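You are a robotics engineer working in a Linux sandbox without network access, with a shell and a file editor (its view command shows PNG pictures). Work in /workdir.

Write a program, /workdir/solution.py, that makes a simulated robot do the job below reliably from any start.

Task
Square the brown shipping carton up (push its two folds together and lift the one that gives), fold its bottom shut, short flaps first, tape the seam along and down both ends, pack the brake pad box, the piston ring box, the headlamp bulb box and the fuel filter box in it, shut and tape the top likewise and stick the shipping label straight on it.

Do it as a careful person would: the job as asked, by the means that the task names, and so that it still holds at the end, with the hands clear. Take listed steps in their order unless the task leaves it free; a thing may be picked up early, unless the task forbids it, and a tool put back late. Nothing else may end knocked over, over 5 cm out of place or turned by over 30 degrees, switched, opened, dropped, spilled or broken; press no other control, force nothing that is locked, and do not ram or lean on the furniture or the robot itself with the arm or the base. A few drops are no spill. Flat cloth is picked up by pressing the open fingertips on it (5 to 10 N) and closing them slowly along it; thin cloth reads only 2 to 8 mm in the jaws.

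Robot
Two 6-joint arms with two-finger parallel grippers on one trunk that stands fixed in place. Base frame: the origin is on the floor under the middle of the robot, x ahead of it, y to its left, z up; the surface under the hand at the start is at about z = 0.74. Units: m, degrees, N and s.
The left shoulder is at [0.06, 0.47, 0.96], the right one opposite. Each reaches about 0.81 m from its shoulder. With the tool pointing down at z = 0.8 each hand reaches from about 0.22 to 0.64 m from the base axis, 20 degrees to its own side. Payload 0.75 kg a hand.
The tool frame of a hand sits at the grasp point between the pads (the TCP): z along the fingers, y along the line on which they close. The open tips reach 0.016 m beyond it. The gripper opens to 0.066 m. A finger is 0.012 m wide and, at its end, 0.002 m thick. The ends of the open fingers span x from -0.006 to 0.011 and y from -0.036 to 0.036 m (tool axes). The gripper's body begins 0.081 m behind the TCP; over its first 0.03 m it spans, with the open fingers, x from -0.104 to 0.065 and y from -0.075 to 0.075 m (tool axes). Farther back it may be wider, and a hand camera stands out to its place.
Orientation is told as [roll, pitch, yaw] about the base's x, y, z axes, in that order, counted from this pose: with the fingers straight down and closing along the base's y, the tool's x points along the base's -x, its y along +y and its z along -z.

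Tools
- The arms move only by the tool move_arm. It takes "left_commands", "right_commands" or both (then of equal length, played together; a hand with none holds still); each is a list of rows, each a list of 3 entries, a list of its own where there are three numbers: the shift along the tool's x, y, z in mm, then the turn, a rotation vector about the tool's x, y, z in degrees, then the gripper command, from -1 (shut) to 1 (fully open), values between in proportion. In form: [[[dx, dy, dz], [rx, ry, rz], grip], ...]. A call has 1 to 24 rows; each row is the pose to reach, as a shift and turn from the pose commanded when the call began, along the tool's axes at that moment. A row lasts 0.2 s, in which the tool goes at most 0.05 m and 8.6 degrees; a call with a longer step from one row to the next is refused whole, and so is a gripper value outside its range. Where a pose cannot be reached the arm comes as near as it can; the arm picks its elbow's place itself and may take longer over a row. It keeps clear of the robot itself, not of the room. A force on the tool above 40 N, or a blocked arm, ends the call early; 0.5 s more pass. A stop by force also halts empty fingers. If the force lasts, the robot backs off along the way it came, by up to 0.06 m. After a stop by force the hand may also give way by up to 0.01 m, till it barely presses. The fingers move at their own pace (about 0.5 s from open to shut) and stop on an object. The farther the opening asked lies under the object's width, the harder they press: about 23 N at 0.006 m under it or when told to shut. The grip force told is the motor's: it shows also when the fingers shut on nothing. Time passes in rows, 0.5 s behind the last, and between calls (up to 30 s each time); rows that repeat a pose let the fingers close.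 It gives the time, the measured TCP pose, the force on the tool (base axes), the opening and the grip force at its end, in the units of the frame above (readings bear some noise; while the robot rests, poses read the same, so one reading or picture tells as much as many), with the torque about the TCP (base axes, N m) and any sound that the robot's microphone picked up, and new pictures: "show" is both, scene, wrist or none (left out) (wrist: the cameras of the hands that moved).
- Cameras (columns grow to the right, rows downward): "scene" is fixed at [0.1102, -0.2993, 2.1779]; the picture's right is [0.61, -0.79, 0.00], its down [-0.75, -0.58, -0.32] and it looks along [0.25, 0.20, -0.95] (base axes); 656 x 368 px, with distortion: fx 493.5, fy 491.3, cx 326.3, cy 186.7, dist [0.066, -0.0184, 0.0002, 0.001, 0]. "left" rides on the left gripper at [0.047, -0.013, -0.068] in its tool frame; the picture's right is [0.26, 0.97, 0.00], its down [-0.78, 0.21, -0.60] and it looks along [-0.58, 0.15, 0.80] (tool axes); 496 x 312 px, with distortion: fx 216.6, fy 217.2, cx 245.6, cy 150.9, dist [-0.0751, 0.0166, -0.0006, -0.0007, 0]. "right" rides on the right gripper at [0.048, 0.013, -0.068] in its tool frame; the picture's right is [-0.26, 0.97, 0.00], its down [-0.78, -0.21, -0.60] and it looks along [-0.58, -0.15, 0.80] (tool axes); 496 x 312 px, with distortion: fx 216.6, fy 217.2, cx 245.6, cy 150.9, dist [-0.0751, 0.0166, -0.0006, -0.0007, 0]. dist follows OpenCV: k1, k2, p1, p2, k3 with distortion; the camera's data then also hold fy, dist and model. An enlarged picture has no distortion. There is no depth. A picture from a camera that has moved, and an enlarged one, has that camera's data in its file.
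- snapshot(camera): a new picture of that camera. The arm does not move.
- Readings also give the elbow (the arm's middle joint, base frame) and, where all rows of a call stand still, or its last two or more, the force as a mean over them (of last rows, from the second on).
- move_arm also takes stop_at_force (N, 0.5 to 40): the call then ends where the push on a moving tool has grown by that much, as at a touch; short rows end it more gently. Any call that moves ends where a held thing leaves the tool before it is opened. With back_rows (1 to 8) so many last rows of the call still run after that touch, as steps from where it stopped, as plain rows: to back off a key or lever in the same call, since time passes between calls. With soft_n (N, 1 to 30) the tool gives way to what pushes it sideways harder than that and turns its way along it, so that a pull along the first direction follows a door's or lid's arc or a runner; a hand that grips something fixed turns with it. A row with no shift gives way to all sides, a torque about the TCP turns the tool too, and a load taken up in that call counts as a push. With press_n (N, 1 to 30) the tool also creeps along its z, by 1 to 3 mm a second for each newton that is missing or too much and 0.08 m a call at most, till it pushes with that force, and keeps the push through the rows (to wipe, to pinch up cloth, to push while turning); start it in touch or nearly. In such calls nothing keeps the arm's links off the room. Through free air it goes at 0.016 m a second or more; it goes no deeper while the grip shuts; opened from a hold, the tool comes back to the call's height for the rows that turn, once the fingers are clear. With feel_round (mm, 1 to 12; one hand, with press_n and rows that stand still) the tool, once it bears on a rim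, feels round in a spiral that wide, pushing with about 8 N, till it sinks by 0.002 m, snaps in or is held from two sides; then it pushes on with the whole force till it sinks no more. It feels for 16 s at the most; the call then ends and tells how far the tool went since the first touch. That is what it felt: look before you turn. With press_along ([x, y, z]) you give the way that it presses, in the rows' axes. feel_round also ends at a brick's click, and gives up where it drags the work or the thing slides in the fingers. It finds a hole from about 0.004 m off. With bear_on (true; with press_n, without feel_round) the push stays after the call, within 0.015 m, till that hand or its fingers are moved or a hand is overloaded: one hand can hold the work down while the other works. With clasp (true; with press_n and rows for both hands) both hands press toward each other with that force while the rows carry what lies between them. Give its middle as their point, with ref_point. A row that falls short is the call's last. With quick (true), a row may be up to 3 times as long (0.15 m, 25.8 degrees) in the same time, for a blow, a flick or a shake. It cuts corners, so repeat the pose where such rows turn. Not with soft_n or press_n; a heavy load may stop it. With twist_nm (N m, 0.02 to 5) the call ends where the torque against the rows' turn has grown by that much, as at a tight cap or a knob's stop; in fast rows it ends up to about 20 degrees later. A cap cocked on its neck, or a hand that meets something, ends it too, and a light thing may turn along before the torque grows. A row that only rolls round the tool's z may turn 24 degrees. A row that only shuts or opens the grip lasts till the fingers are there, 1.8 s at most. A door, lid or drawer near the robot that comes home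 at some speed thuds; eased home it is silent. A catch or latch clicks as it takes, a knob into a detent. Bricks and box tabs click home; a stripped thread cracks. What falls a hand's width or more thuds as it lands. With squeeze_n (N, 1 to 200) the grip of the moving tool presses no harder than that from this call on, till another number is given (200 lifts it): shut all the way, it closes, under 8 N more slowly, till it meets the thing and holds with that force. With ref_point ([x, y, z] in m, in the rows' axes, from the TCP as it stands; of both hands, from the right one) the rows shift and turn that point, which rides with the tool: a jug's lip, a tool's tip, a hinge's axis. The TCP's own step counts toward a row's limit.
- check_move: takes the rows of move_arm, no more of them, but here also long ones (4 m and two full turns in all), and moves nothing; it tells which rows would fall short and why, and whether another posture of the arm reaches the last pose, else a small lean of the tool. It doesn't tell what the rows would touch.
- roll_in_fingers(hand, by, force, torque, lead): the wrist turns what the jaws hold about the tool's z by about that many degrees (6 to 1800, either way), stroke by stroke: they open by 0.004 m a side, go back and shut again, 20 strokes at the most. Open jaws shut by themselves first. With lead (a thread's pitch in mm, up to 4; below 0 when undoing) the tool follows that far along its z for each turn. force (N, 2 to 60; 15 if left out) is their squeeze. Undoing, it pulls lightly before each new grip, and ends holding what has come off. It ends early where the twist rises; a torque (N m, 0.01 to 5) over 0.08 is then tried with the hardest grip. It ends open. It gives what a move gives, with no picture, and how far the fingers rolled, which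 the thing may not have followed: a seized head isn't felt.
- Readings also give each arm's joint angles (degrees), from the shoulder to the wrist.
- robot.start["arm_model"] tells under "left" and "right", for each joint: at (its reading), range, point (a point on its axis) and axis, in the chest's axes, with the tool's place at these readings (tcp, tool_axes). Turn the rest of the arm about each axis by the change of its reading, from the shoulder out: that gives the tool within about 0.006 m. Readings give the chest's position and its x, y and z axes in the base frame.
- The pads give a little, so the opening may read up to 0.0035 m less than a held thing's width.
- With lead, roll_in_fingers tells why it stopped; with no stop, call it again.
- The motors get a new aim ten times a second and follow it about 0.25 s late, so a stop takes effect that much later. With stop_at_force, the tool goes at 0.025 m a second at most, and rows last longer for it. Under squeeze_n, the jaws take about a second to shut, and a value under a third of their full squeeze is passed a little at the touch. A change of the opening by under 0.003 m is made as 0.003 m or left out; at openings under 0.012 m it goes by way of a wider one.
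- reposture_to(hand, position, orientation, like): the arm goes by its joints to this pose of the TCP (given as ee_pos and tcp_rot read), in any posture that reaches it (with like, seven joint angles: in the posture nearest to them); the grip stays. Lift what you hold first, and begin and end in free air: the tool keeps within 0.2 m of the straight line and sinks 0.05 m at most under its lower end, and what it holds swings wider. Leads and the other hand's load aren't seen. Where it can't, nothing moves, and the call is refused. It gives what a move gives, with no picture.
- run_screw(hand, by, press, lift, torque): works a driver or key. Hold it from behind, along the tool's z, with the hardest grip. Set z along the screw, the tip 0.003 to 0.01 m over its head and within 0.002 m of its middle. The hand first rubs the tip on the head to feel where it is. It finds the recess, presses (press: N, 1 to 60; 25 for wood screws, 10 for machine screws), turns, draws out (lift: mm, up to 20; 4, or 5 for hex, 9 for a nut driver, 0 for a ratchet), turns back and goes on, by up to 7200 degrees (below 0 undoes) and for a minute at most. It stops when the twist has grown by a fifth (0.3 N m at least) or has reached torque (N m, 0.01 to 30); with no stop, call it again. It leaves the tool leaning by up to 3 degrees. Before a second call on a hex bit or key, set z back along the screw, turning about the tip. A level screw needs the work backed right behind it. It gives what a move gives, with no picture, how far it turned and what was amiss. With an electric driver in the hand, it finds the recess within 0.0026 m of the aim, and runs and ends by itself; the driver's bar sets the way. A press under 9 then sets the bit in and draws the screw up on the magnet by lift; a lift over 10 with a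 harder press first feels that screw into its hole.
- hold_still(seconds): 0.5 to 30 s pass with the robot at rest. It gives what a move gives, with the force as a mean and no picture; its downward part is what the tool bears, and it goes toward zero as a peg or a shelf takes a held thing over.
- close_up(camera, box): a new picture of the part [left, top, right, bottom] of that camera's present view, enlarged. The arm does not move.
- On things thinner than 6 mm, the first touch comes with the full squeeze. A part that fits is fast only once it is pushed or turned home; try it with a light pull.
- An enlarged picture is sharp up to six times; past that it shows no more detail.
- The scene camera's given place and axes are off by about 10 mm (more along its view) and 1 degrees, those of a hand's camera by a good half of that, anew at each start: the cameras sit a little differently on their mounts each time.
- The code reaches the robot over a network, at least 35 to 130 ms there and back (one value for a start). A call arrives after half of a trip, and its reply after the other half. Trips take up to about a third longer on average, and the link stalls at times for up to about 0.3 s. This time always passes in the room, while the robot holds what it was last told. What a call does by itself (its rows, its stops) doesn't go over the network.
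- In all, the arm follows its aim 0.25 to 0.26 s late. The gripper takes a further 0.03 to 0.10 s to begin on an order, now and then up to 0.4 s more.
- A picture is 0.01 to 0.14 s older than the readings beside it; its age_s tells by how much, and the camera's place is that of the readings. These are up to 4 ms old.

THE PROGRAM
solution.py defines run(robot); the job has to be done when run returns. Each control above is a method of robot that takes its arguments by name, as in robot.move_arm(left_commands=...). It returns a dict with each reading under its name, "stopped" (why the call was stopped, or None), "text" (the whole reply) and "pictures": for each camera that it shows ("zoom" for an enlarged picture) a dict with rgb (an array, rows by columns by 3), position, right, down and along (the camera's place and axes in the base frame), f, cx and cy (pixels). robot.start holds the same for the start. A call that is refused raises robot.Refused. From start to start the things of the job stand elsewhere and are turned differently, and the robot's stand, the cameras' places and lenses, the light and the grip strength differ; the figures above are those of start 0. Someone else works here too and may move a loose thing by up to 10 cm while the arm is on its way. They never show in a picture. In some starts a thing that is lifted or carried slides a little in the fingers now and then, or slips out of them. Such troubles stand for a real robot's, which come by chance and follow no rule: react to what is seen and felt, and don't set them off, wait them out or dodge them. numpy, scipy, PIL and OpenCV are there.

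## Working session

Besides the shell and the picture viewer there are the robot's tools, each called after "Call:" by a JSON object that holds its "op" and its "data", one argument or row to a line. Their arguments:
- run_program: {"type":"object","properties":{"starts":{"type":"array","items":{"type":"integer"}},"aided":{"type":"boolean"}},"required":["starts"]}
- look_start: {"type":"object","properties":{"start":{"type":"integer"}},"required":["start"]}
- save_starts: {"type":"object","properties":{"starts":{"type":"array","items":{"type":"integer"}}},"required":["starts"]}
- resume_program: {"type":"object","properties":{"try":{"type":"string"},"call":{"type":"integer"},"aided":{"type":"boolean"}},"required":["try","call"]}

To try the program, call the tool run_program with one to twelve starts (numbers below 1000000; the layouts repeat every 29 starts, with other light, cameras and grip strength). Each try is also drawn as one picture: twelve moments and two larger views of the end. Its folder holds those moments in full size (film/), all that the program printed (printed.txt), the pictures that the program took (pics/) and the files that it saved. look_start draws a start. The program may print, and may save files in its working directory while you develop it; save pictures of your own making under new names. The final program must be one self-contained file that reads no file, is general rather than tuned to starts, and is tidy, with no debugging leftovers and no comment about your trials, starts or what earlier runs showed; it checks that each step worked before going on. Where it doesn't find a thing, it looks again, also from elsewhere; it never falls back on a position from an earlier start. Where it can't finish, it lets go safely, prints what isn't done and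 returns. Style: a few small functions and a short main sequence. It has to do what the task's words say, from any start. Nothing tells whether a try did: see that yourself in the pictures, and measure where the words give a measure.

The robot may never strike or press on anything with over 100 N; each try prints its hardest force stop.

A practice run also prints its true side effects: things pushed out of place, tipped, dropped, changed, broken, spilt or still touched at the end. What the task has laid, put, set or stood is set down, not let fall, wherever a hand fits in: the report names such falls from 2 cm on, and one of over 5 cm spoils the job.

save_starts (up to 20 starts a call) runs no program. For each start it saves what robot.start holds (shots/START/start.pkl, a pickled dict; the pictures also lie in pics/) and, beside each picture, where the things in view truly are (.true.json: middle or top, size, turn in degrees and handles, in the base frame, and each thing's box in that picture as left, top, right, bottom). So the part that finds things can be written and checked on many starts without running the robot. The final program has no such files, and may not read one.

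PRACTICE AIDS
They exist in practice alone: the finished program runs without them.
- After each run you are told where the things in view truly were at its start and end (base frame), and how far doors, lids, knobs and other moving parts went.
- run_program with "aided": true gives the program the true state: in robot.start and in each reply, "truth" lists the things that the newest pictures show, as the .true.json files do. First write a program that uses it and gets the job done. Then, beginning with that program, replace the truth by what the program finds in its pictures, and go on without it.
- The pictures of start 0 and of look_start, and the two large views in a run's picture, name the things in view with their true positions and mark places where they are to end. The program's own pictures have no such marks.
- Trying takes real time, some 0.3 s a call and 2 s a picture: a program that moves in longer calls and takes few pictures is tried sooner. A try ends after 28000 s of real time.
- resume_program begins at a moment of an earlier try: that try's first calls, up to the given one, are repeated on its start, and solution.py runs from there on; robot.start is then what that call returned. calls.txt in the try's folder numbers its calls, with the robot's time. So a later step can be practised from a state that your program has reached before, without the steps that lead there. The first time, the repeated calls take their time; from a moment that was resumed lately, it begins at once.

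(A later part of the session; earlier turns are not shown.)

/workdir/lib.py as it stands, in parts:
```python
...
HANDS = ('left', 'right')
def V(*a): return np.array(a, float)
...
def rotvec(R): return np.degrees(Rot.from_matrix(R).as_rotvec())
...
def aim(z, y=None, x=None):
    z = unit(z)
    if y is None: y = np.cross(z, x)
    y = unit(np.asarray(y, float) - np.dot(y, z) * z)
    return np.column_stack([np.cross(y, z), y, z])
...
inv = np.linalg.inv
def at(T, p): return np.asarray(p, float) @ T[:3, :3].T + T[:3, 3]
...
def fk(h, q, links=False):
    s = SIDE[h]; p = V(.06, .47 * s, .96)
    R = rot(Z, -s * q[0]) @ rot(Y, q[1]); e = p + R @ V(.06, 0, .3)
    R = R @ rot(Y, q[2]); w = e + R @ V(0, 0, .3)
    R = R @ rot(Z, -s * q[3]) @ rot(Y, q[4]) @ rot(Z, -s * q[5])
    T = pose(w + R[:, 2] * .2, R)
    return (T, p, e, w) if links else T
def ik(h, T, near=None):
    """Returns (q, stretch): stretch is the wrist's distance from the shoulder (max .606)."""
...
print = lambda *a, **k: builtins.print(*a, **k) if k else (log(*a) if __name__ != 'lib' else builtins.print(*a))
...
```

Call:
{"op": "run_program", "data": {
  "starts": [0],
  "aided": true
}}

```text
start 0: the program ran to its end; ended at 52 s after 39 calls; force stops 0; side effects: none; picture: runs/051_start0/film.png
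truly, at the start (base frame, m): brake pad box middle [0.385, -0.308, 0.764], turned -11.0 degrees; brown shipping carton inside top [0.425, 0.125, 0.828], turned -90.0 degrees; piston ring box middle [0.372, -0.407, 0.76], turned -4.0 degrees; headlamp bulb box middle [0.534, -0.327, 0.769], turned -6.0 degrees; fuel filter box middle [0.521, -0.426, 0.768], turned -9.0 degrees; shipping label middle [0.555, 0.522, 0.824], turned -90.0 degrees; brown shipping carton left bottom flap middle [0.38, 0.16, 0.749], turned to 0.0 degrees (shut 90.0, open 0.0); brown shipping carton front bottom flap middle [0.376, 0.125, 0.742], turned to 0.0 degrees (shut 90.0, open 0.0); brown shipping carton left wall middle [0.47, 0.16, 0.749], turned to 2.0 degrees (shut 90.0, open 0.0); brown shipping carton back bottom flap middle [0.376, -0.045, 0.752], turned to 0.0 degrees (shut 90.0, open 0.0); brown shipping carton back wall middle [0.47, -0.045, 0.752], turned to 178.0 degrees (shut 90.0, open 0.0); brown shipping carton left top flap middle [0.56, 0.16, 0.749], turned to 0.0 degrees (shut 90.0, open 0.0); brown shipping carton front top flap middle [0.564, 0.125, 0.742], turned to 0.0 degrees (shut 90.0, open 0.0); brown shipping carton back top flap middle [0.564, -0.045, 0.752], turned to 0.0 degrees (shut 90.0, open 0.0); spares board middle [0.463, -0.368, 0.75], turned -97.0 degrees; red tape gun middle [0.494, 0.375, 0.778], turned 0.0 degrees
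truly, at the end (base frame, m): brake pad box middle [0.385, -0.308, 0.764], turned -11.0 degrees; brown shipping carton inside top [0.43, 0.131, 0.828], turned -89.0 degrees; piston ring box middle [0.372, -0.407, 0.76], turned -4.0 degrees; headlamp bulb box middle [0.534, -0.327, 0.769], turned -6.0 degrees; fuel filter box middle [0.521, -0.426, 0.768], turned -9.0 degrees; shipping label middle [0.555, 0.522, 0.824], turned -90.0 degrees; red tape gun middle [0.494, 0.375, 0.778], turned 0.0 degrees; brown shipping carton left bottom flap middle [0.384, 0.165, 0.748], turned to 0.3 degrees (shut 90.0, open 0.0); spares board middle [0.463, -0.368, 0.75], turned -97.0 degrees; brown shipping carton right bottom flap middle [0.39, -0.075, 0.745], turned to 0.1 degrees (shut 90.0, open 0.0); brown shipping carton back bottom flap middle [0.385, -0.04, 0.751], turned to 0.3 degrees (shut 90.0, open 0.0); tape board middle [0.495, 0.44, 0.75], turned -90.0 degrees; brown shipping carton front bottom flap middle [0.381, 0.13, 0.742], turned to 0.0 degrees (shut 90.0, open 0.0); brown shipping carton left wall middle [0.474, 0.167, 0.749], turned to 2.0 degrees (shut 90.0, open 0.0); brown shipping carton right wall middle [0.48, -0.073, 0.745], turned to 2.0 degrees (shut 90.0, open 0.0); brown shipping carton back wall middle [0.479, -0.038, 0.752], turned to 178.0 degrees (shut 90.0, open 0.0)
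truly, parts that move: brown shipping carton left bottom flap turns from 90 (shut) to 0 (open) degrees: 0 at the start, 0 to 0.3 on the way, 0.3 at the end; brown shipping carton front bottom flap turns from 90 (shut) to 0 (open) degrees: 0 at the start, 0 to 0.3 on the way, 0 at the end; brown shipping carton left wall turns from 90 (shut) to 0 (open) degrees: 2 at the start, 2 to 2 on the way, 2 at the end; brown shipping carton back bottom flap turns from 90 (shut) to 0 (open) degrees: 0 at the start, 0 to 0.3 on the way, 0.3 at the end; brown shipping carton back wall turns from 90 (shut) to 0 (open) degrees: 178 at the start, 178 to 178 on the way, 178 at the end; brown shipping carton left top flap turns from 90 (shut) to 0 (open) degrees: 0 at the start, 0 to 0 on the way, 0 at the end; brown shipping carton front top flap turns from 90 (shut) to 0 (open) degrees: 0 at the start, 0 to 0 on the way, 0 at the end; brown shipping carton back top flap turns from 90 (shut) to 0 (open) degrees: 0 at the start, 0 to 0 on the way, 0 at the end
```

```bash
cd /workdir && cat > /tmp/k.py <<'E'
import sys; sys.path.insert(0,'/workdir')
from lib import *
D=pickle.load(open('runs/051_start0/k.pkl','rb'))
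def jac(h,q):
    T=fk(h,q); J=[]
    for i in range(6):
        U=fk(h,q+np.eye(6)[i]*.01); J.append(np.r_[U[:3,3]-T[:3,3],np.radians(rotvec(U[:3,:3]@T[:3,:3].T))]/np.radians(.01))
    return np.array(J).T
for hand in HANDS:
    A=[];B=[]
    for h,C,q,F,M,T in D:
        if h!=hand: continue
        dq=q-ik(h,C,q)[0]; dq=ik(h,T,q)[0]-ik(h,C,q)[0]; tau=jac(h,q).T@np.r_[F,M]; A.append(dq);B.append(tau)
        print(h[0],dq.round(2),tau.round(2),F,((T[:3,3]-C[:3,3])*1000).round(1),((fk(h,q)[:3,3]-T[:3,3])*1000).round(1), at(T,V(0,0,.016))[2].round(4))
    A=np.array(A);B=np.array(B)
    for i in range(6):
        k,c=np.polyfit(np.radians(A[:,i]),B[:,i],1); print(i,k.round(1),c.round(2),np.corrcoef(A[:,i],B[:,i])[0,1].round(3))
E
python3 /tmp/k.py
```

```text
l [ 0.1   0.29  0.    0.09  0.24 -0.1 ] [ 0.11 -1.38 -1.19  0.06 -0.18 -0.07] [ 0.9 -0.7  3.1] [-1.8 -0.3 -2.5] [ 0.4 -0.3 -0.5] 0.8275
l [ 0.14  0.37  0.79  0.33 -0.29  0.04] [0.76 0.13 1.74 0.07 0.91 0.06] [-5.6  1.9  0.9] [-4.9  1.4 -6.8] [ 0.3  0.2 -0.6] 0.8231
l [-0.    1.76 -0.48  0.05  0.5  -0.09] [ 0.08  0.27 -1.96  0.13 -0.91 -0.05] [ 5.8 -4.1 -2.3] [ -2.1   0.3 -11.4] [ 0.4 -0.5 -0.5] 0.8184
l [-0.28  0.11  0.04  0.63  0.35 -0.92] [-0.14 -1.23 -1.23  0.14 -0.26  0.04] [ 1.4 -0.7  2.7] [-0.4  1.3 -1.1] [ 0.4  0.1 -0.5] 0.8089
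l [-0.31  0.3   0.81  0.64 -0.22 -0.71] [-0.03  0.37  1.76 -0.07  0.65  0.05] [-4.1  3.4  0.6] [-3.   4.9 -6. ] [ 0.2 -0.2 -0.9] 0.7839
l [-0.1   0.44 -0.1   0.5   0.26 -0.77] [-0.32 -0.67 -0.97 -0.04 -0.28 -0.08] [ 2.2 -0.5  1. ] [-0.9  0.4 -3. ] [ 0.5 -0.4 -0.1] 0.767
l [-0.09 -0.08 -0.01  0.33  0.39 -0.57] [ 0.08 -3.68 -1.48  0.07  0.09 -0.08] [-1.1  1.1  9.1] [-0.5 -0.1  0.6] [ 0.1 -0.1 -0.9] 0.7506
l [-0.14 -1.14  0.18  0.58  0.51 -0.68] [-0.04 -7.6  -0.97 -0.    0.76 -0.11] [-7.6  6.7 21.3] [ 1.2 -1.4  8.2] [-0.1 -0.4 -0.8] 0.7503
l [-0.13 -2.13  0.27  0.62  0.6  -0.67] [ -0.68 -11.25  -0.65  -0.01   1.18  -0.06] [-12.7  12.5  32.3] [ 3.3 -3.2 15.7] [ 0.2 -0.3 -0.3] 0.7499
l [ 0.49 -2.09  0.3   0.98  0.14 -0.51] [  0.2  -10.61  -0.79   0.21   1.09   0.06] [-13.3   9.8  29.4] [ 1.5 -7.  15.9] [ 0.6 -0.1 -0.5] 0.7501
l [ 0.91 -2.05  0.26  0.74  0.22 -0.11] [  0.99 -10.34  -0.08   0.31   1.63   0.13] [-15.8   9.5  29.3] [-0.8 -9.7 15.8] [ 0.1 -0.4 -0.7] 0.75
l [ 1.05 -0.95 -1.89  0.67 -0.08 -0.07] [ 1.23 -9.12 -8.44  0.76 -1.24 -0.09] [ 7.2 -8.5 15. ] [ 10.1 -16.5  15.9] [ 0.2 -0.4 -0.3] 0.7502
l [-1.58 -1.05 -1.77  0.38 -0.48 -0.04] [-2.07 -8.7  -7.44  0.48 -2.05  0.03] [ 9.  -1.2 15.3] [23.5  0.2 16.2] [ 0.2 -0.4 -0.7] 0.7506
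l [-1.47 -2.    0.17  0.26 -0.36  0.19] [ -2.04 -10.5   -0.76   0.07   0.3    0.14] [-10.8  13.6  28.8] [13.6  5.8 15.9] [ 0.2 -0.3 -0.7] 0.7501
l [ 0.3  -0.23 -1.31  0.35 -0.75  0.23] [ 0.14 -6.29 -6.19  0.48 -1.74 -0.02] [ 6.2 -5.5  9.4] [ 9.8 -7.8  8.3] [ 0.3 -0.1 -0.7] 0.7505
l [ 0.06  1.69  0.14  0.22 -0.31 -0.24] [ 0.02  1.15 -0.87  0.09 -0.7   0.03] [ 3.5 -3.1 -4.8] [ -4.3   2.7 -13.6] [ 1.  -0.2 -0.1] 0.7662
l [-0.02  1.47  1.18  0.03 -0.44 -0.17] [-0.07  1.55  1.17 -0.1   0.05  0.02] [-0.1  0.1 -3.9] [ -3.7   2.9 -18.3] [ 0.4 -0.7  0.3] 0.9315
0 70.7 -0.03 0.95
1 201.1 -3.49 0.947
2 194.8 -1.39 0.981
3 12.6 0.06 0.254
4 65.5 -0.06 0.448
5 3.6 0.02 0.294
r [ 0.13  0.34  0.07  0.11  0.14 -0.2 ] [ 0.05 -0.94 -0.73 -0.01 -0.11 -0.04] [0.5 0.5 2. ] [-2.2 -0.  -3.6] [0.7 0.4 0.1] 0.8263
r [ 0.09  0.23  0.91 -0.07 -0.11 -0.02] [ 0.45  0.15  1.83 -0.08  1.01 -0.05] [-5.2 -3.8  1. ] [-4.8 -3.2 -7.2] [ 0.1  0.4 -0.6] 0.8227
r [-0.18  0.47  0.44  0.3   0.2  -0.41] [ 0.24 -0.43  0.31  0.08  0.38  0.03] [-1.6 -1.1  1.5] [-2.2 -3.6 -7. ] [ 0.   0.2 -0.8] 0.8229
r [-0.29  1.68  0.09  0.22  0.25 -0.37] [ 0.16  0.34 -1.73  0.05 -0.88 -0.04] [ 4.3  5.1 -2.5] [ -2.4  -5.2 -15. ] [-0.2  0.4 -0.7] 0.7948
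r [-0.04  0.32  0.27  0.3   0.29 -0.49] [ 0.05 -1.11 -0.56 -0.01 -0.01 -0.04] [-0.1 -0.1  2.6] [-2.9 -1.9 -4.3] [ 0.2  0.4 -0.3] 0.7856
r [-0.12  0.25  1.04  0.52  0.1  -0.56] [-0.02  0.02  1.34 -0.03  0.77  0.04] [-3.  -3.1  1.8] [-5.7 -5.6 -7.4] [0.5 0.9 0.2] 0.7625
r [-0.14 -0.85  0.65  0.51  0.36 -0.68] [-0.26 -6.43 -0.18 -0.07  0.96 -0.05] [-7.4 -8.5 17.5] [-1.7 -1.9  4. ] [ 0.3  0.6 -0.1] 0.754
r [-0.12 -1.56  0.35  0.49  0.31 -0.51] [-0.3  -9.6  -0.98 -0.02  1.   -0.05] [ -9.7 -11.   24.9] [ 1.7  1.4 11.9] [0.4 0.6 0. ] 0.754
r [-0.12 -2.37  0.2   0.47  0.33 -0.45] [ -0.09 -12.18  -1.49   0.05   1.08  -0.03] [-12.3 -13.   31. ] [ 4.6  4.1 19.9] [ 0.3  0.7 -0.6] 0.7541
r [ 0.51 -2.34  0.39  1.01 -0.18 -0.5 ] [  0.21 -11.86  -1.51   0.27   0.95   0.13] [-12.9 -12.2  29.5] [ 0.9  8.2 19.7] [ 0.2  0.3 -0.3] 0.754
r [ 1.01 -2.24  0.17  0.9  -0.05 -0.18] [  1.29 -11.52  -1.42   0.4    1.15   0.12] [-14.2 -10.6  28.4] [-1.8 12.1 20. ] [ 0.1  0.2 -0.9] 0.7543
r [-1.42 -2.13 -0.01  0.71  0.1  -1.05] [ -1.52 -12.13  -2.57  -0.02   0.41   0.01] [ -8.1 -12.4  28.9] [14.2 -3.2 19.6] [ 0.7  0.7 -0.2] 0.7539
r [-1.04 -1.17 -1.63  1.13 -1.06 -1.47] [ -0.86 -10.64  -9.62   0.25  -3.4   -0.12] [ 9.9  7.5 15.9] [20.9  6.5 20. ] [ 0.3  0.8 -0.4] 0.7545
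r [ 1.61 -1.35 -1.29  1.07 -1.24 -0.62] [  1.69 -10.24  -8.68   0.59  -2.62  -0.07] [ 4.4  9.2 15.7] [ 3.9 21.3 20. ] [ 0.4  0.5 -0.3] 0.7545
r [ 0.11 -1.26  0.01  0.67 -0.47 -0.38] [ 0.57 -7.65 -2.02  0.24  0.08  0.04] [-6.4 -4.8 17.7] [ 3.6  4.8 12. ] [ 0.9  0.1 -0.6] 0.7542
r [ 0.    1.88  0.15  0.64 -0.11 -0.83] [-0.78  1.31 -0.8  -0.06 -0.82  0.03] [ 4.5  2.6 -4.7] [ -5.   -3.6 -17. ] [ 0.2  0.3 -0.8] 0.7628
r [-0.02  1.52  1.48  0.21 -0.44 -0.24] [ 0.06  1.77  1.09 -0.04  0.05 -0.  ] [ 0.2  0.4 -3.8] [ -4.4  -3.8 -22.1] [ 0.3  0.6 -0.5] 0.9276
0 58.0 0.05 0.909
1 211.5 -3.5 0.957
2 226.8 -2.4 0.955
3 23.5 -0.13 0.744
4 121.5 0.2 0.766
5 3.4 0.03 0.311
```

View /workdir/runs/051_start0/a.png

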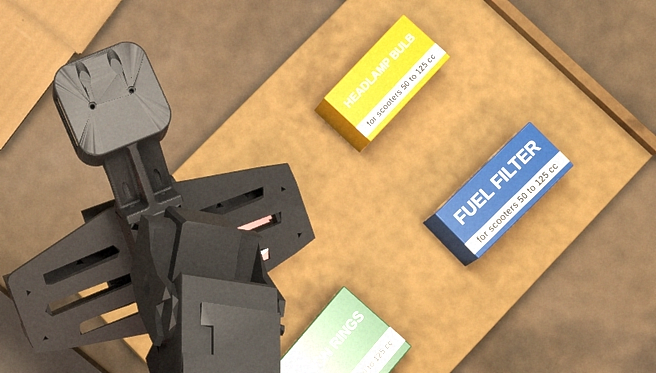

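```bash
cd /workdir && for r in 036 038 039; do echo "== $r"; sed -n '/^def run/,$p' runs/${r}_start0/solution.py | cut -c1-220; cut -c1-190 runs/${r}_start0/log.txt | grep -v PLAN; done; echo == 049; cut -c1-170 runs/049_start0/log.txt
```

```text
== 036
def run(robot):
    b = begin(robot); az=43; a=heading(az); n=np.cross(Z,a); c=V(.412,.087,.876); H=b.mem['H']
    by=lambda *x,**k: gun_by(b,az,*x,**k)
    b.see(V(.80,.03,.88),.2,'card')
    b.move(left=gun_pose(c-a*.165+Z*.09,az,-5)@H)
    b.go(right=tip(c-n*.04+a*.03+Z*.075,lean(100,45)),grip=dict(right=-1)); b.move(right=shifted(b.cmd['right'],-Z*.024),v=.04)
    gun_to(b,gun_pose(c-a*.16+Z*.01,az,-20))
    by(.03); by(.015); by(.015); by(.01); by(0,.015); by(0,.015); by(-.05,0)
    b.move(left=shifted(b.cmd['left'],n*.15+Z*.03+a*.05)); b.see(c-a*.12+Z*.03,.09,'a')
    b.dump()
   NOTE 231 heard: rip
   NOTE 234 heard: snap
235 to roller [-0.157 -0.001  0.005] z [0.03 1.   0.02] F [ 6.7  7.4 -7.2] inhand [-0.  1.  0.] R [ 0.028 -0.039  0.065] 11.2 C [0.414 0.089 0.876] 43 bbf=90 fbf=90 
236 0.03 0 0 roller [-0.137  0.002 -0.008] z [0.03 1.   0.05] F [ -9.1 -11.6  -2.1] inhand [-0.  0.  0.] R [ 0.028 -0.039  0.065] 10.6 C [0.414 0.089 0.876] 43 bbf=90 fbf=90 
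237 0.015 0 0 roller [-0.135  0.002 -0.008] z [0.03 1.   0.04] F [-11.  -10.6  -1.8] inhand [ 0. -0.  0.] R [ 0.029 -0.039  0.065] 9.7 C [0.414 0.089 0.876] 43 bbf=90 fbf=90 
238 0.015 0 0 roller [-0.136  0.002 -0.013] z [0.02 1.   0.04] F [-10.9 -10.4  -1.8] inhand [-0.  0.  3.] R [ 0.029 -0.039  0.065] 8.7 C [0.414 0.09  0.876] 42 bbf=90 fbf=90 
239 0.01 0 0 roller [-0.137  0.002 -0.018] z [0.02 1.   0.03] F [-10.7 -10.   -2.9] inhand [0. 0. 6.] R [ 0.029 -0.039  0.065] 9.2 C [0.414 0.09  0.876] 42 bbf=90 fbf=90 
240 0 0.015 0 roller [-0.137  0.004 -0.007] z [0.01 1.   0.04] F [-4.5 -1.4 -8.1] inhand [0. 0. 6.] R [ 0.029 -0.039  0.065] 8.7 C [0.414 0.09  0.876] 42 bbf=90 fbf=90 
   NOTE 241 heard: rip
241 0 0.015 0 roller [-0.135  0.003  0.008] z [0.01 1.   0.03] F [-3.8  1.  -8.3] inhand [0. 0. 6.] R [ 0.029 -0.039  0.065] 9.0 C [0.414 0.09  0.876] 42 bbf=90 fbf=90 
242 -0.05 0 0 roller [-0.143 -0.001  0.033] z [0.02 1.   0.04] F [ 6.  10.  -8.1] inhand [-0.  0.  1.] R [ 0.029 -0.039  0.065] 9.5 C [0.414 0.09  0.876] 42 bbf=90 fbf=90 
   NOTE 243 heard: snap
== 038
def run(robot):
    b = begin(robot); az=43; a=heading(az); n=np.cross(Z,a); c=V(.414,.089,.876); H=b.mem['H']
    by=lambda *x,**k: gun_by(b,az,*x,**k)
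    def swing(d):
        T=b.cmd['left']; b.move(left=turned(T,T[:3,3],n,-d),w=15,show='scene'); G=gun_truth(b)
        grep(b,'swing',d,'lean',round(np.degrees(np.arcsin(-G[:3,0]@a))),'M',round(np.array(b.last['left_torque'])@n,2),'defl',round(rotvec(b.T('left')[:3,:3]@b.cmd['left'][:3,:3].T)@n,1),'gap',b.gap('left'))
    by(.02,0,10)
    for k in range(8): swing(4)
    for k in range(4): by(0,.011)
    for k in range(3): swing(-10)
    b.move(left=shifted(b.cmd['left'],-a*.02)); b.move(left=shifted(b.cmd['left'],n*.15+a*.03+Z*.03)); b.see(c-a*.12+Z*.03,.09,'a')
    b.dump()
236 0.02 0 10 roller [-0.138 -0.002 -0.005] z [0.02 1.   0.05] F [ -7.2 -11.5  -1.4] inhand [-0.  0. -0.] R [ 0.028 -0.039  0.065] 11.5 C [0.414 0.089 0.876] 43 bbf=90 fbf=90 
237 swing 4 lean -15 M 0.48 defl -0.7 gap 0.0218 roller [-0.137  0.002  0.002] z [0.02 1.   0.04] F [ 1.6  3.3 -7.7] inhand [-0.  0. -0.] R [ 0.028 -0.039  0.065] 11.1 C [0.414 0.089 0.876] 
238 swing 4 lean -17 M 0.75 defl 0.9 gap 0.0218 roller [-0.135  0.002  0.013] z [0.01 1.   0.03] F [ 2.5  8.  -7. ] inhand [-0.  0.  0.] R [ 0.029 -0.039  0.065] 8.6 C [0.414 0.089 0.876] 42
239 swing 4 lean -17 M 0.85 defl 1.5 gap 0.0224 roller [-0.136  0.003  0.013] z [0.01 1.   0.03] F [ 3.2  7.7 -8. ] inhand [ 0. -0.  3.] R [ 0.029 -0.038  0.065] 8.5 C [0.414 0.09  0.876] 42
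   NOTE 240 heard: rip
240 swing 4 lean -18 M 0.93 defl 2.1 gap 0.023 roller [-0.136  0.002  0.013] z [0.   1.   0.02] F [ 2.3  8.  -7.6] inhand [-0. -0.  6.] R [ 0.029 -0.038  0.065] 8.7 C [0.414 0.09  0.876] 42 
241 swing 4 lean -20 M 1.19 defl 2.9 gap 0.0237 roller [-0.135 -0.     0.016] z [-0.02  1.    0.02] F [ 1.6  7.2 -7.5] inhand [-0. -0.  7.] R [ 0.028 -0.039  0.065] 7.6 C [0.415 0.092 0.876]
242 swing 4 lean -22 M 1.5 defl 3.9 gap 0.0242 roller [-0.136  0.001  0.021] z [-0.01  1.    0.01] F [-0.1  6.7 -7.7] inhand [-0. -1.  8.] R [ 0.028 -0.039  0.065] 8.1 C [0.415 0.091 0.876] 
243 swing 4 lean -24 M 1.53 defl 4.5 gap 0.025 roller [-0.137 -0.003  0.022] z [-0.04  1.    0.  ] F [-0.8  6.3 -7.7] inhand [-0. -1. 10.] R [ 0.027 -0.039  0.065] 8.3 C [0.417 0.093 0.876] 
244 swing 4 lean -26 M 1.41 defl 4.3 gap 0.0262 roller [-0.136 -0.008  0.025] z [-0.11  0.99  0.02] F [ 0.4  8.2 -7.9] inhand [-0. -2. 11.] R [ 0.023 -0.04   0.065] 7.8 C [0.422 0.098 0.876]
   NOTE 245 heard: rip
245 0 0.011 0 roller [-0.136 -0.01   0.036] z [-0.12  0.99  0.02] F [ 0.2  9.3 -6.8] inhand [-0. -2. 12.] R [ 0.022 -0.039  0.065] 7.8 C [0.423 0.099 0.876] 36 bbf=90 fbf=90 
246 0 0.011 0 roller [-0.135 -0.009  0.049] z [-0.12  0.99  0.03] F [-0.2  9.2 -7.4] inhand [-0. -3. 12.] R [ 0.022 -0.04   0.065] 6.7 C [0.423 0.099 0.876] 36 bbf=90 fbf=90 
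   NOTE 247 heard: rip
247 0 0.011 0 roller [-0.08  -0.011  0.086] z [-0.11  0.99  0.03] F [ 6.6  9.4 -7.6] inhand [-0. -1.  6.] R [ 0.022 -0.039  0.065] 8.5 C [0.423 0.099 0.876] 36 bbf=90 fbf=90 
248 0 0.011 0 roller [-0.08  -0.014  0.096] z [-0.1   0.99  0.03] F [ 6.   9.8 -8.4] inhand [-0. -1.  6.] R [ 0.022 -0.039  0.065] 8.8 C [0.423 0.099 0.876] 36 bbf=90 fbf=90 
249 swing -10 lean -29 M -0.09 defl -2.6 gap 0.0229 roller [-0.104 -0.015  0.066] z [-0.09  0.99  0.05] F [ -8.7 -12.8  -0.5] inhand [-0. -0.  5.] R [ 0.022 -0.039  0.065] 7.5 C [0.423 0.099
250 swing -10 lean -27 M -0.44 defl -3.9 gap 0.0218 roller [-0.106 -0.008  0.067] z [-0.1   0.99  0.1 ] F [ -6.1 -12.4   3.1] inhand [ 0. -3. -1.] R [ 0.022 -0.039  0.065] 7.8 C [0.423 0.099
251 swing -10 lean -23 M -0.85 defl -4.8 gap 0.0229 roller [-0.116 -0.007  0.067] z [-0.08  0.99  0.12] F [ -4.9 -10.    6.7] inhand [ 0. -5. -6.] R [ 0.022 -0.039  0.065] 8.0 C [0.423 0.099
   NOTE 253 heard: snap
== 039
def run(robot):
    b = begin(robot); az=43; a=heading(az); n=np.cross(Z,a); c=V(.412,.087,.876); H=b.mem['H']
    by=lambda *x,**k: gun_by(b,az,*x,**k)
    b.move(right=[tip(c-a*.15-n*.1+Z*.1,lean(az,35)),tip(c-a*.15+Z*.03,lean(az,35))],grip=dict(right=.5))
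    b.go(right=tip(c-a*.133+Z*.025,lean(az,35)),v=.05)
    by(0,-.032,-12); by(.04,-.004); by(.04); by(.04,0,5); by(.015,0,5)
    by(.012,.01,8); by(0,-.015,10); by(0,-.008,0)
    for k in range(5): swing(b,az,-4)
    for k in range(4): by(0,-.012)
    swing(b,az,10); by(0,0,-10); by(0,0,-10); by(0,0,-10); by(.03,.02,0)
    b.move(left=shifted(b.cmd['left'],Z*.06+n*.03))
    g=gun_pose(V(.33,.25,.88),az,-5)@H; U=pose(V(.447,.358,1.0),lean(0,0,180))
    b.move(left=[gun_pose(c+a*.1+n*.15+Z*.06,az,10)@H,g,turned(shifted(U,V(-.04,0,.05)),U[:3,3],Z,60),U],right=tip(c-a*.15-n*.1+Z*.1,lean(az,35)))
    T=pose(V(.447,.358,.776),lean(0,10,180))
    b.move(left=[shifted(T,Z*.1),shifted(T,Z*.004)],v=.06,show='scene'); log(b.truth['red tape gun'])
    b.hand(left=.3); b.move(left=shifted(T,Z*.12),show='scene'); log(b.truth['red tape gun'])
    b.move(left=tip(c+a*.2+n*.05+Z*.04,lean(az+200,0))); b.snap('left','a'); b.see(c,.2,'b')
    b.dump()
   NOTE 233 heard: rip
233 0 -0.032 -12 roller [-0.004 -0.005  0.065] z [0.03 1.   0.01] F [ 1.4 -7.   9.2] inhand [ 0. -1.  0.] R [-0.133  0.     0.024] 0.5 C [0.413 0.086 0.876] 43 bbf=90 fbf=90 
   NOTE 234 heard: rip
234 0.04 -0.004 0 roller [ 0.026 -0.003  0.065] z [0.03 1.   0.01] F [-2.5  5.6  2.4] inhand [ 0. -1.  0.] R [-0.133  0.     0.024] 0.6 C [0.413 0.086 0.876] 43 bbf=90 fbf=90 
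   NOTE 235 heard: rip
235 0.04 0 0 roller [ 0.071 -0.004  0.065] z [0.03 1.   0.02] F [-3.4  6.3  0.6] inhand [ 0. -1. -1.] R [-0.133  0.     0.024] 0.4 C [0.413 0.086 0.876] 43 bbf=90 fbf=90 
   NOTE 236 heard: rip
236 0.04 0 5 roller [ 0.107 -0.004  0.065] z [0.03 1.   0.02] F [-3.3  6.8  0.7] inhand [ 0. -1.  0.] R [-0.132  0.001  0.024] 0.6 C [0.413 0.086 0.876] 43 bbf=90 fbf=90 
237 0.015 0 5 roller [0.136 0.002 0.057] z [0.04 1.   0.05] F [-2.6  5.1 -6.6] inhand [ 0. -2.  0.] R [-0.132  0.001  0.024] 0.3 C [0.413 0.086 0.876] 43 bbf=90 fbf=90 
238 0.012 0.01 8 roller [0.15 0.   0.06] z [0.04 1.   0.04] F [-7.5  9.8 -9.5] inhand [ 0. -1. -0.] R [-0.132  0.001  0.024] 0.7 C [0.413 0.086 0.876] 43 bbf=90 fbf=90 
239 0 -0.015 10 roller [0.151 0.002 0.044] z [0.05 1.   0.05] F [-8.9 11.1 -7.3] inhand [ 0. -1. -0.] R [-0.131  0.001  0.024] 0.8 C [0.413 0.086 0.876] 43 bbf=90 fbf=90 
240 0 -0.008 0 roller [0.15  0.004 0.032] z [0.05 1.   0.06] F [ 6.5 -7.4 -0.6] inhand [ 0. -1. -0.] R [-0.132  0.     0.024] 0.6 C [0.414 0.086 0.876] 43 bbf=90 fbf=90 
241 swing -4 lean 43 M -0.39 roller [ 0.138 -0.     0.044] z [0.05 1.   0.04] F [ 2.4 -2.3 -3.2] inhand [ 0. -1.  0.] R [-0.131  0.001  0.024] 0.0 C [0.413 0.086 0.876] 43 bbf=90 fbf=90 
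242 swing -4 lean 46 M -0.63 roller [0.137 0.003 0.049] z [0.05 1.   0.04] F [-8.5 10.8 -8.8] inhand [ 0. -2. -0.] R [-0.128  0.     0.024] 0.5 C [0.411 0.083 0.876] 42 bbf=90 fbf=90 
243 swing -4 lean 49 M -0.65 roller [0.132 0.    0.058] z [0.03 1.   0.02] F [-4.2  6.8 -4.4] inhand [ 0. -1. -1.] R [-0.128  0.     0.024] 0.7 C [0.411 0.083 0.876] 42 bbf=90 fbf=90 
244 swing -4 lean 54 M -0.45 roller [ 0.113 -0.001  0.066] z [0.04 1.   0.03] F [-9.   8.8 -7.7] inhand [ 0. -1. -1.] R [-0.128  0.     0.024] 0.8 C [0.411 0.083 0.876] 42 bbf=90 fbf=90 
245 swing -4 lean 59 M -0.43 roller [0.1   0.    0.078] z [0.05 1.   0.04] F [-9.9 10.  -6.6] inhand [ 0. -1. -0.] R [-0.128  0.     0.024] 0.5 C [0.411 0.083 0.876] 42 bbf=90 fbf=90 
246 0 -0.012 0 roller [0.098 0.002 0.065] z [0.04 1.   0.05] F [  9.6 -11.4  -0.6] inhand [ 0. -1. -0.] R [-0.128  0.     0.024] 1.1 C [0.411 0.083 0.876] 42 bbf=90 fbf=90 
   NOTE 247 heard: rip
247 0 -0.012 0 roller [0.092 0.002 0.065] z [0.03 1.   0.07] F [ 11.2 -12.    3. ] inhand [ 0. -1.  1.] R [-0.128  0.     0.024] 0.2 C [0.411 0.083 0.876] 42 bbf=90 fbf=90 
248 0 -0.012 0 roller [0.084 0.003 0.064] z [0.02 1.   0.07] F [ 11.5 -11.9   2.7] inhand [ 0. -2.  4.] R [-0.128 -0.     0.024] 0.6 C [0.411 0.083 0.876] 42 bbf=90 fbf=90 
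249 0 -0.012 0 roller [0.078 0.001 0.065] z [0.01 1.   0.08] F [ 8.4 -7.5  3.2] inhand [-0. -1.  6.] R [-0.127 -0.     0.024] -0.1 C [0.411 0.083 0.876] 42 bbf=90 fbf=90 
   NOTE 250 heard: rip
250 swing 10 lean 67 M 1.61 roller [0.078 0.001 0.065] z [0.03 0.99 0.11] F [  8.1 -10.5   7.1] inhand [-0. -4. 10.] R [-0.128 -0.002  0.024] 0.7 C [0.41  0.085 0.876] 42 bbf=90 fbf=90 
251 0 0 -10 roller [ 0.075 -0.004  0.065] z [-0.01  1.    0.09] F [ 8.1 -8.9 10.4] inhand [-0. -3. 11.] R [-0.128 -0.003  0.024] 0.7 C [0.409 0.086 0.876] 43 bbf=90 fbf=90 
252 0 0 -10 roller [0.061 0.005 0.064] z [0.   0.99 0.12] F [ 6.3 -6.6 11.7] inhand [-1. -6. 14.] R [-0.128 -0.002  0.024] 0.0 C [0.409 0.085 0.876] 43 bbf=90 fbf=90 
253 0 0 -10 roller [0.055 0.005 0.064] z [-0.01  0.99  0.1 ] F [ 4.7 -3.9 16. ] inhand [-1. -7. 15.] R [-0.128 -0.002  0.024] -0.2 C [0.41  0.085 0.876] 43 bbf=90 fbf=90 
254 0.03 0.02 0 roller [0.087 0.014 0.065] z [0.04 0.99 0.13] F [-4.3  7.3 -1.1] inhand [-1. -7. 14.] R [-0.128 -0.002  0.024] 1.1 C [0.41  0.085 0.876] 43 bbf=90 fbf=90 
   NOTE 255 heard: snap
{'name': 'red tape gun', 'centre': [0.507, 0.371, 0.783], 'size': [0.307, 0.125, 0.058], 'yaw': -5.0, 'tilt': 3, 'foot_top_z': [0.745, 0.82], 'handles': [[0.412, 0.362, 0.787]]}
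{'name': 'red tape gun', 'centre': [0.505, 0.368, 0.778], 'size': [0.307, 0.125, 0.058], 'yaw': -4.0, 'tilt': 0, 'foot_top_z': [0.749, 0.807], 'handles': [[0.411, 0.357, 0.778]]}
== 049
233 hold L [0.462 0.094 1.142] [-5.9  3.6 -7. ] R [0.419 0.018 0.942] [ 2.5  1.7 17.3] C [0.412 0.087 0.876] 43 0 bbf=90 fbf=90 lbf=90 lw=92 rbf=90
   NOTE 234 heard: rip
234 cmd [-1  0 58] 10 roller [-3  2 65] 8 tw [ 0 -2 -1] M -0.2 C [0.413 0.087] 43
   NOTE 235 heard: rip, rip
235 cmd [99  0 58] 10 roller [83  4 64] 10 tw [ 0 -3  0] M 0.1 C [0.412 0.087] 43
   NOTE 236 heard: rip
236 cmd [144  -7  60] 12 roller [144   8  48] 10 tw [ 0 -3  0] M -0.2 C [0.413 0.087] 43
237 cmd [149 -15  80] 35 roller [150   3  59] 33 tw [ 0 -3  0] M -0.4 C [0.413 0.087] 43
238 cmd [144 -15  70] 56 roller [144   1  47] 54 tw [ 0 -3  0] M -0.5 C [0.413 0.087] 43
   NOTE 239 heard: rip
239 cmd [114 -15  70] 62 roller [137   5  25] 55 tw [ 0 -3 -5] M -0.7 C [0.413 0.087] 43
   NOTE 240 heard: rip
240 cmd [ 99 -15  78] 64 roller [136   7  18] 53 tw [ 0 -4 -8] M -1.0 C [0.413 0.087] 43
241 cmd [ 91 -15  82] 65 roller [138  12  17] 52 tw [ 1 -5 -9] M -1.0 C [0.413 0.087] 43
   NOTE 242 heard: rip
242 cmd [ 91 -15  68] 65 roller [137  16   7] 52 tw [ 1 -6 -9] M -1.1 C [0.413 0.087] 43
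243 cmd [ 91 -15  54] 65 roller [137  15  -3] 51 tw [  1  -6 -10] M -1.0 C [0.413 0.087] 43
   NOTE 244 heard: rip
244 cmd [ 91 -15  85] 65 roller [138  14  18] 52 tw [  1  -7 -10] M -1.0 C [0.413 0.087] 43
245 cmd [ 91 -15  95] 65 roller [138  15  22] 52 tw [  1  -7 -10] M -1.0 C [0.413 0.087] 43
   NOTE 246 heard: rip
246 cmd [ 91 -15 105] 65 roller [138  13  31] 51 tw [  1  -7 -10] M -1.0 C [0.413 0.087] 43
247 cmd [ 91 -15 115] 65 roller [137  13  43] 52 tw [  1  -6 -10] M -1.0 C [0.413 0.087] 43
   NOTE 248 heard: rip
248 cmd [ 91 -15 125] 65 roller [119  14  64] 55 tw [  1  -7 -10] M -0.4 C [0.413 0.087] 43
249 cmd [119 -15 130] 30 roller [138  -3  89] 23 tw [ 0 -2 -7] M -0.1 C [0.413 0.087] 43
250 cmd [169   1 100] 20 roller [187   9  79] 13 tw [ 0 -1 -6] M -0.1 C [0.413 0.087] 43
   PLAN 251 left  reach3:0.609
   NOTE 251 heard: snap
   PLAN 252 left  reach0:0.609
```

```bash
mkdir -p /workdir/src && cd /workdir/src && cat > core.py <<'E'
"""Squares up a shipping carton, tapes its bottom, packs it, tapes its top and labels it.

Lengths are in metres, angles in degrees and poses are 4 x 4 matrices in the base frame.
A hand's pose is that of the point between its fingertips.
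"""
from dataclasses import dataclass, replace
from itertools import product

import cv2
import numpy as np
from numpy.linalg import inv, norm
from scipy.spatial.transform import Rotation

X, Y, Z = np.eye(3)
LEFT, RIGHT = 'left', 'right'
SIDE = {LEFT: 1, RIGHT: -1}
SHUT, OPEN = -1.0, 1.0
TABLE = 0.74
DOWN = np.diag([-1.0, 1.0, -1.0])


class Trouble(Exception):
    """A step did not go as it should."""


# ---------------------------------------------------------------- geometry

def vec(*values):
    return np.array(values, float)


def unit(v):
    return v / norm(v)


def heading(az):
    return vec(np.cos(np.radians(az)), np.sin(np.radians(az)), 0)


def azimuth(v):
    return np.degrees(np.arctan2(v[1], v[0]))


def wrapped(angle, period=360):
    return (angle + period / 2) % period - period / 2


def turn(axis, angle):
    return cv2.Rodrigues(unit(axis) * np.radians(angle))[0]


def turn_vector(rotation):
    return Rotation.from_matrix(rotation).as_rotvec(degrees=True)


def lean(az, tilt, roll=0):
    """Fingers `tilt` off straight down toward `az`; with no roll they close level, camera below."""
    return turn(Z, az) @ turn(Y, -tilt) @ DOWN @ turn(Z, roll)


def pose(point, rotation=np.eye(3)):
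    frame = np.eye(4)
    frame[:3, :3], frame[:3, 3] = rotation, point
    return frame


def at(frame, points):
    return np.asarray(points, float) @ frame[:3, :3].T + frame[:3, 3]


def shifted(frame, shift):
    return pose(frame[:3, 3] + shift, frame[:3, :3])


def backed(frame, distance):
    return shifted(frame, -distance * frame[:3, 2])


def blend(a, b, share):
    rotation = cv2.Rodrigues(np.radians(turn_vector(a[:3, :3].T @ b[:3, :3])) * share)[0]
    return pose(a[:3, 3] + share * (b[:3, 3] - a[:3, 3]), a[:3, :3] @ rotation)


def apart(a, b):
    return norm(a[:3, 3] - b[:3, 3]), norm(turn_vector(a[:3, :3].T @ b[:3, :3]))


def sweep(first, last, step=10):
    return np.linspace(first, last, int(abs(last - first) / step) + 2)


def box_distance(points, frame, half):
    beyond = np.abs(at(inv(frame), points)) - half
    return norm(np.maximum(beyond, 0), axis=-1) + np.minimum(beyond.max(-1), 0)


# ---------------------------------------------------------------- the arms

SHOULDER = {hand: vec(0.06, 0.47 * side, 0.96) for hand, side in SIDE.items()}
UPPER_ARM, FOREARM, HAND, TIP, REACH = vec(0.06, 0, 0.3), 0.3, 0.216, 0.016, 0.6
LOWEST, HIGHEST = vec(-175, -104, 2, -175, -105, -175), vec(175, 70, 178, 175, 126, 175)
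STIFFNESS = vec(60, 210, 210, 25, 80, 8)  # N m per radian
SAG = 0.006
HAND_BALLS = np.array([(0, y, z, r) for y, z, r in ((0, -0.16, 0.04), (0, -0.216, 0.04))]
                      + [(0, s * y, z, r) for s in (-1, 1) for y, z, r in
                         ((0.03, -0.008, 0.008), (0.03, -0.055, 0.02), (0.055, -0.118, 0.028))]
                      + [(-0.08, 0, -0.115, 0.028), (0.04, 0, -0.115, 0.028)])


def joint_frames(hand, joints):
    """Each joint's axis and a point on it, and the hand's pose."""
    roll = -SIDE[hand] * Z
    point, rotation, axes, points = SHOULDER[hand], np.eye(3), [], []
    links = (0 * Z, UPPER_ARM, FOREARM * Z, 0 * Z, 0 * Z, HAND * Z)
    for angle, axis, link in zip(joints, (roll, Y, Y, roll, Y, roll), links):
        axes.append(rotation @ axis)
        points.append(point)
        rotation = rotation @ turn(axis, angle)
        point = point + rotation @ link
    return np.array(axes), np.array(points), pose(point, rotation)


def arm_balls(hand, joints):
    """Centres and radii of balls that fill the arm."""
    _, points, frame = joint_frames(hand, joints)
    links = np.vstack([np.linspace(points[k], points[k + 1], 6) for k in (1, 2)])
    return np.vstack([links, at(frame, HAND_BALLS[:, :3])]), np.r_[[0.045] * len(links), HAND_BALLS[:, 3]]


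def postures(hand, frame):
    """Both sets of joint angles that give this pose."""
    side, upper = SIDE[hand], norm(UPPER_ARM)
    wrist = frame[:3, 3] - HAND * frame[:3, 2] - SHOULDER[hand]
    span = min(norm(wrist), upper + FOREARM - 1e-6)
    rise = np.arctan2(norm(wrist[:2]), wrist[2]) - np.arccos((upper ** 2 + span ** 2 - FOREARM ** 2) / (2 * upper * span))
    bend = np.arccos((span ** 2 - upper ** 2 - FOREARM ** 2) / (2 * upper * FOREARM))
    crank = np.arctan2(UPPER_ARM[0], UPPER_ARM[2])
    arm = vec(-side * azimuth(wrist), np.degrees(rise - crank), np.degrees(bend + crank))
    rest = (turn(Z, azimuth(wrist)) @ turn(Y, arm[1] + arm[2])).T @ frame[:3, :3]
    first, last = -side * azimuth(rest[:, 2]), -side * azimuth(rest[2] * vec(-1, 1, 1))
    pitch = np.degrees(np.arccos(np.clip(rest[2, 2], -1, 1)))
    return np.r_[arm, first, pitch, last], np.r_[arm, wrapped(first + 180), -pitch, wrapped(last + 180)]


def following(hand, frame, joints):
    """The posture for this pose that a smooth move from these joint angles ends in."""
    return joints + min((wrapped(other - joints) for other in postures(hand, frame)), key=norm)


def joint_room(hand, path, joints):
    """How far the joints stay from their limits along a path begun in this posture."""
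    room = np.inf
    for a, b in zip(path[:1] + path, path):
        for share in np.linspace(0, 1, int(apart(a, b)[1] / 15) + 2)[1:]:
            joints = following(hand, blend(a, b, share), joints)
            room = min(room, *(joints - LOWEST), *(HIGHEST - joints))
    return room


def within_reach(hand, frame):
    """The pose, leant about the fingertips toward the shoulder as far as the arm's length calls for."""
    home = SHOULDER[hand] - frame[:3, 3]
    allowed = np.arccos(np.clip((home @ home + HAND ** 2 - REACH ** 2) / (2 * HAND * norm(home)), -1, 1))
    excess = np.arccos(np.clip(-frame[:3, 2] @ unit(home), -1, 1)) - allowed
    if excess <= 0:
        return frame
    return pose(frame[:3, 3], turn(np.cross(home, frame[:3, 2]), np.degrees(excess)) @ frame[:3, :3])


def raised(joints, angle):
    return np.maximum(joints - vec(0, angle, 0, 0, 0, 0), LOWEST + 1)


class Arms:
    """Moves the hands along paths of poses and keeps track of what they were told."""

    def __init__(self, robot):
        self.robot, self.reading, self.heard = robot, robot.start, ''
        self.grips = {hand: OPEN for hand in SIDE}
        self.aim = {hand: self.pose(hand) for hand in SIDE}
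        self.lag = {hand: SAG * Z for hand in SIDE}
        self.obstacles = {}

    def pose(self, hand):
        rotation = Rotation.from_euler('xyz', self.reading[hand + '_tcp_rot'], degrees=True).as_matrix()
        return backed(pose(self.reading[hand + '_ee_pos'], rotation @ DOWN), -TIP)

    def joints(self, hand):
        return np.delete(self.reading[hand + '_joint angles'], 2).astype(float)

    def opening(self, hand):
        return self.reading[hand + '_finger_gap']

    def goal(self, hand):
        return shifted(self.aim[hand], -self.lag[hand])

    def call(self, name, hands, **arguments):
        self.reading = getattr(self.robot, name)(**arguments)
        self.heard += ' '.join(line for line in self.reading['text'].splitlines() if line.startswith('heard'))
        if self.reading['stopped']:
            self.aim.update({hand: self.pose(hand) for hand in hands})
            raise Trouble(self.reading['stopped'])

    def play(self, rows):
        """Sends one pose for each row and hand."""
        for first in range(0, len(next(iter(rows.values()))), 24):
            commands = {}
            for hand, frames in rows.items():
                start = inv(backed(self.aim[hand], TIP))
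                steps = [start @ backed(frame, TIP) for frame in frames[first:first + 24]]
                commands[hand + '_commands'] = [
                    [(1000 * step[:3, 3]).tolist(), turn_vector(step[:3, :3]).tolist(), self.grips[hand]] for step in steps]
                self.aim[hand] = frames[first:first + 24][-1]
            self.call('move_arm', rows, **commands)

    def move(self, paths, speed=0.15, spin=35):
        """Follows a pose or a list of poses for each hand named; two lists go in step."""
        paths = {hand: [self.aim[hand]] + [within_reach(hand, shifted(frame, self.lag[hand]))
                                           for frame in np.reshape(path, (-1, 4, 4))] for hand, path in paths.items()}
        rows = {hand: [] for hand in paths}
        for k in range(1, len(next(iter(paths.values())))):
            seconds = max(max(np.divide(apart(path[k - 1], path[k]), (speed, spin))) for path in paths.values())
            count = max(1, int(np.ceil(seconds / 0.2)))
            for hand, path in paths.items():
                rows[hand] += [blend(path[k - 1], path[k], (row + 1) / count) for row in range(count)]
        self.play(rows)

    def shift(self, shifts, speed=0.15):
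        self.move({hand: shifted(self.goal(hand), shift) for hand, shift in shifts.items()}, speed)

    def reach(self, paths, speed=0.12, tolerance=0.002):
        """Moves through free air and then makes up for the sag and friction of the joints."""
        self.move(paths, speed)
        goals = {hand: self.goal(hand) for hand in paths}
        for _ in range(3):
            errors = {hand: goal[:3, 3] - self.pose(hand)[:3, 3] for hand, goal in goals.items()}
            errors = {hand: error for hand, error in errors.items() if norm(error) > tolerance}
            if not errors:
                break
            for hand, error in errors.items():
                self.lag[hand] = np.clip(self.lag[hand] + 0.8 * error, -0.025, 0.025)
            self.move({hand: goals[hand] for hand in errors})

    def pushing(self, hand, frame, force):
        """The pose to aim for so that the soft joints push with this force at `frame`."""
        axes, points, _ = joint_frames(hand, following(hand, frame, self.joints(hand)))
        levers = np.cross(axes, frame[:3, 3] - points)
        give = levers @ force / STIFFNESS
        return pose(frame[:3, 3] + give @ levers, cv2.Rodrigues(give @ axes)[0] @ frame[:3, :3])

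    def grip(self, grips, rows=3):
        self.grips.update({hand: float(grip) for hand, grip in grips.items()})
        self.play({hand: [self.aim[hand]] * rows for hand in grips})

    def clearance(self, hand, route):
        """The least room between the arm and its surroundings on a way through these postures."""
        between = [joints for a, b in zip(route[:1] + route, route)
                   for joints in np.linspace(a, b, int(np.abs(b - a).max() / 6) + 1)] + route[-1:]
        centres, radii = (np.concatenate(part) for part in zip(*(arm_balls(hand, joints) for joints in between)))
        other = LEFT if hand == RIGHT else RIGHT
        others, other_radii = arm_balls(other, self.joints(other))
        room = [box_distance(centres, *box) for box in self.obstacles.values()]
        room.append((norm(centres[:, None] - others, axis=-1) - other_radii).min(1))
        return (np.min(room, axis=0) - radii).min()

    def swing(self, hand, goal):
        """Goes by the joints to a posture, lifting the arm over what lies between."""
        start = self.joints(hand)
        enough = min(0.04, self.clearance(hand, [start]), self.clearance(hand, [goal])) - 0.004
        best, room = None, -np.inf
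        for up, down in sorted(product((0, 12, 25, 40, 60), repeat=2), key=sum):
            route = [start, raised(start, up), raised(goal, down), goal]
            if room < enough and (found := self.clearance(hand, route)) > room:
                best, room = route, found
        for a, b in zip(best, best[1:]):
            count = int(np.ceil(np.max(np.abs(b - a) / vec(60, 60, 60, 90, 70, 180)) - 0.005))
            for joints in np.linspace(a, b, count + 1)[1:]:
                self.aim[hand] = frame = joint_frames(hand, joints)[2]
                angles = Rotation.from_matrix(frame[:3, :3] @ DOWN).as_euler('xyz', degrees=True)
                self.call('reposture_to', [hand], hand=hand, position=backed(frame, TIP)[:3, 3].tolist(),
                          orientation=angles.tolist(), like=np.insert(joints, 2, 0).tolist())
        self.lag[hand] = SAG * Z

    def travel(self, hand, *path):
        """Goes to the start of a path, in the posture from which all of it can be followed."""
        path = [within_reach(hand, shifted(frame, SAG * Z)) for frame in path]
        self.swing(hand, max(postures(hand, path[0]), key=lambda joints: min(joint_room(hand, path, joints), 12)
                             - 0.01 * norm(joints - self.joints(hand))))
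E
cd .. && python3 - <<'E'
import sys; sys.path.insert(0,'src'); sys.path.insert(0,'.')
import core as c, lib, numpy as np
rng=np.random.default_rng(0)
for h in ('left','right'):
    for k in range(3):
        q=np.array([30,20,90,40,60,20.])+rng.normal(0,20,6)
        T=c.joint_frames(h,q)[2]; print(np.abs(c.backed(T,.016)-lib.fk(h,q)).max().round(6), np.abs(c.following(h,T,q)-q).max().round(6))
T=c.within_reach('left',c.pose(c.vec(.6,0,.9),c.DOWN)); print(T, np.linalg.norm(T[:3,3]-.216*T[:3,2]-c.SHOULDER['left']))
E
```

```text
0.0 0.0
0.0 0.0
0.0 0.0
0.0 0.0
0.0 0.0
0.0 0.0
[[-0.891  0.095  0.443  0.6  ]
 [-0.095  0.918 -0.386  0.   ]
 [-0.443 -0.386 -0.809  0.9  ]
 [ 0.     0.     0.     1.   ]] 0.6
```

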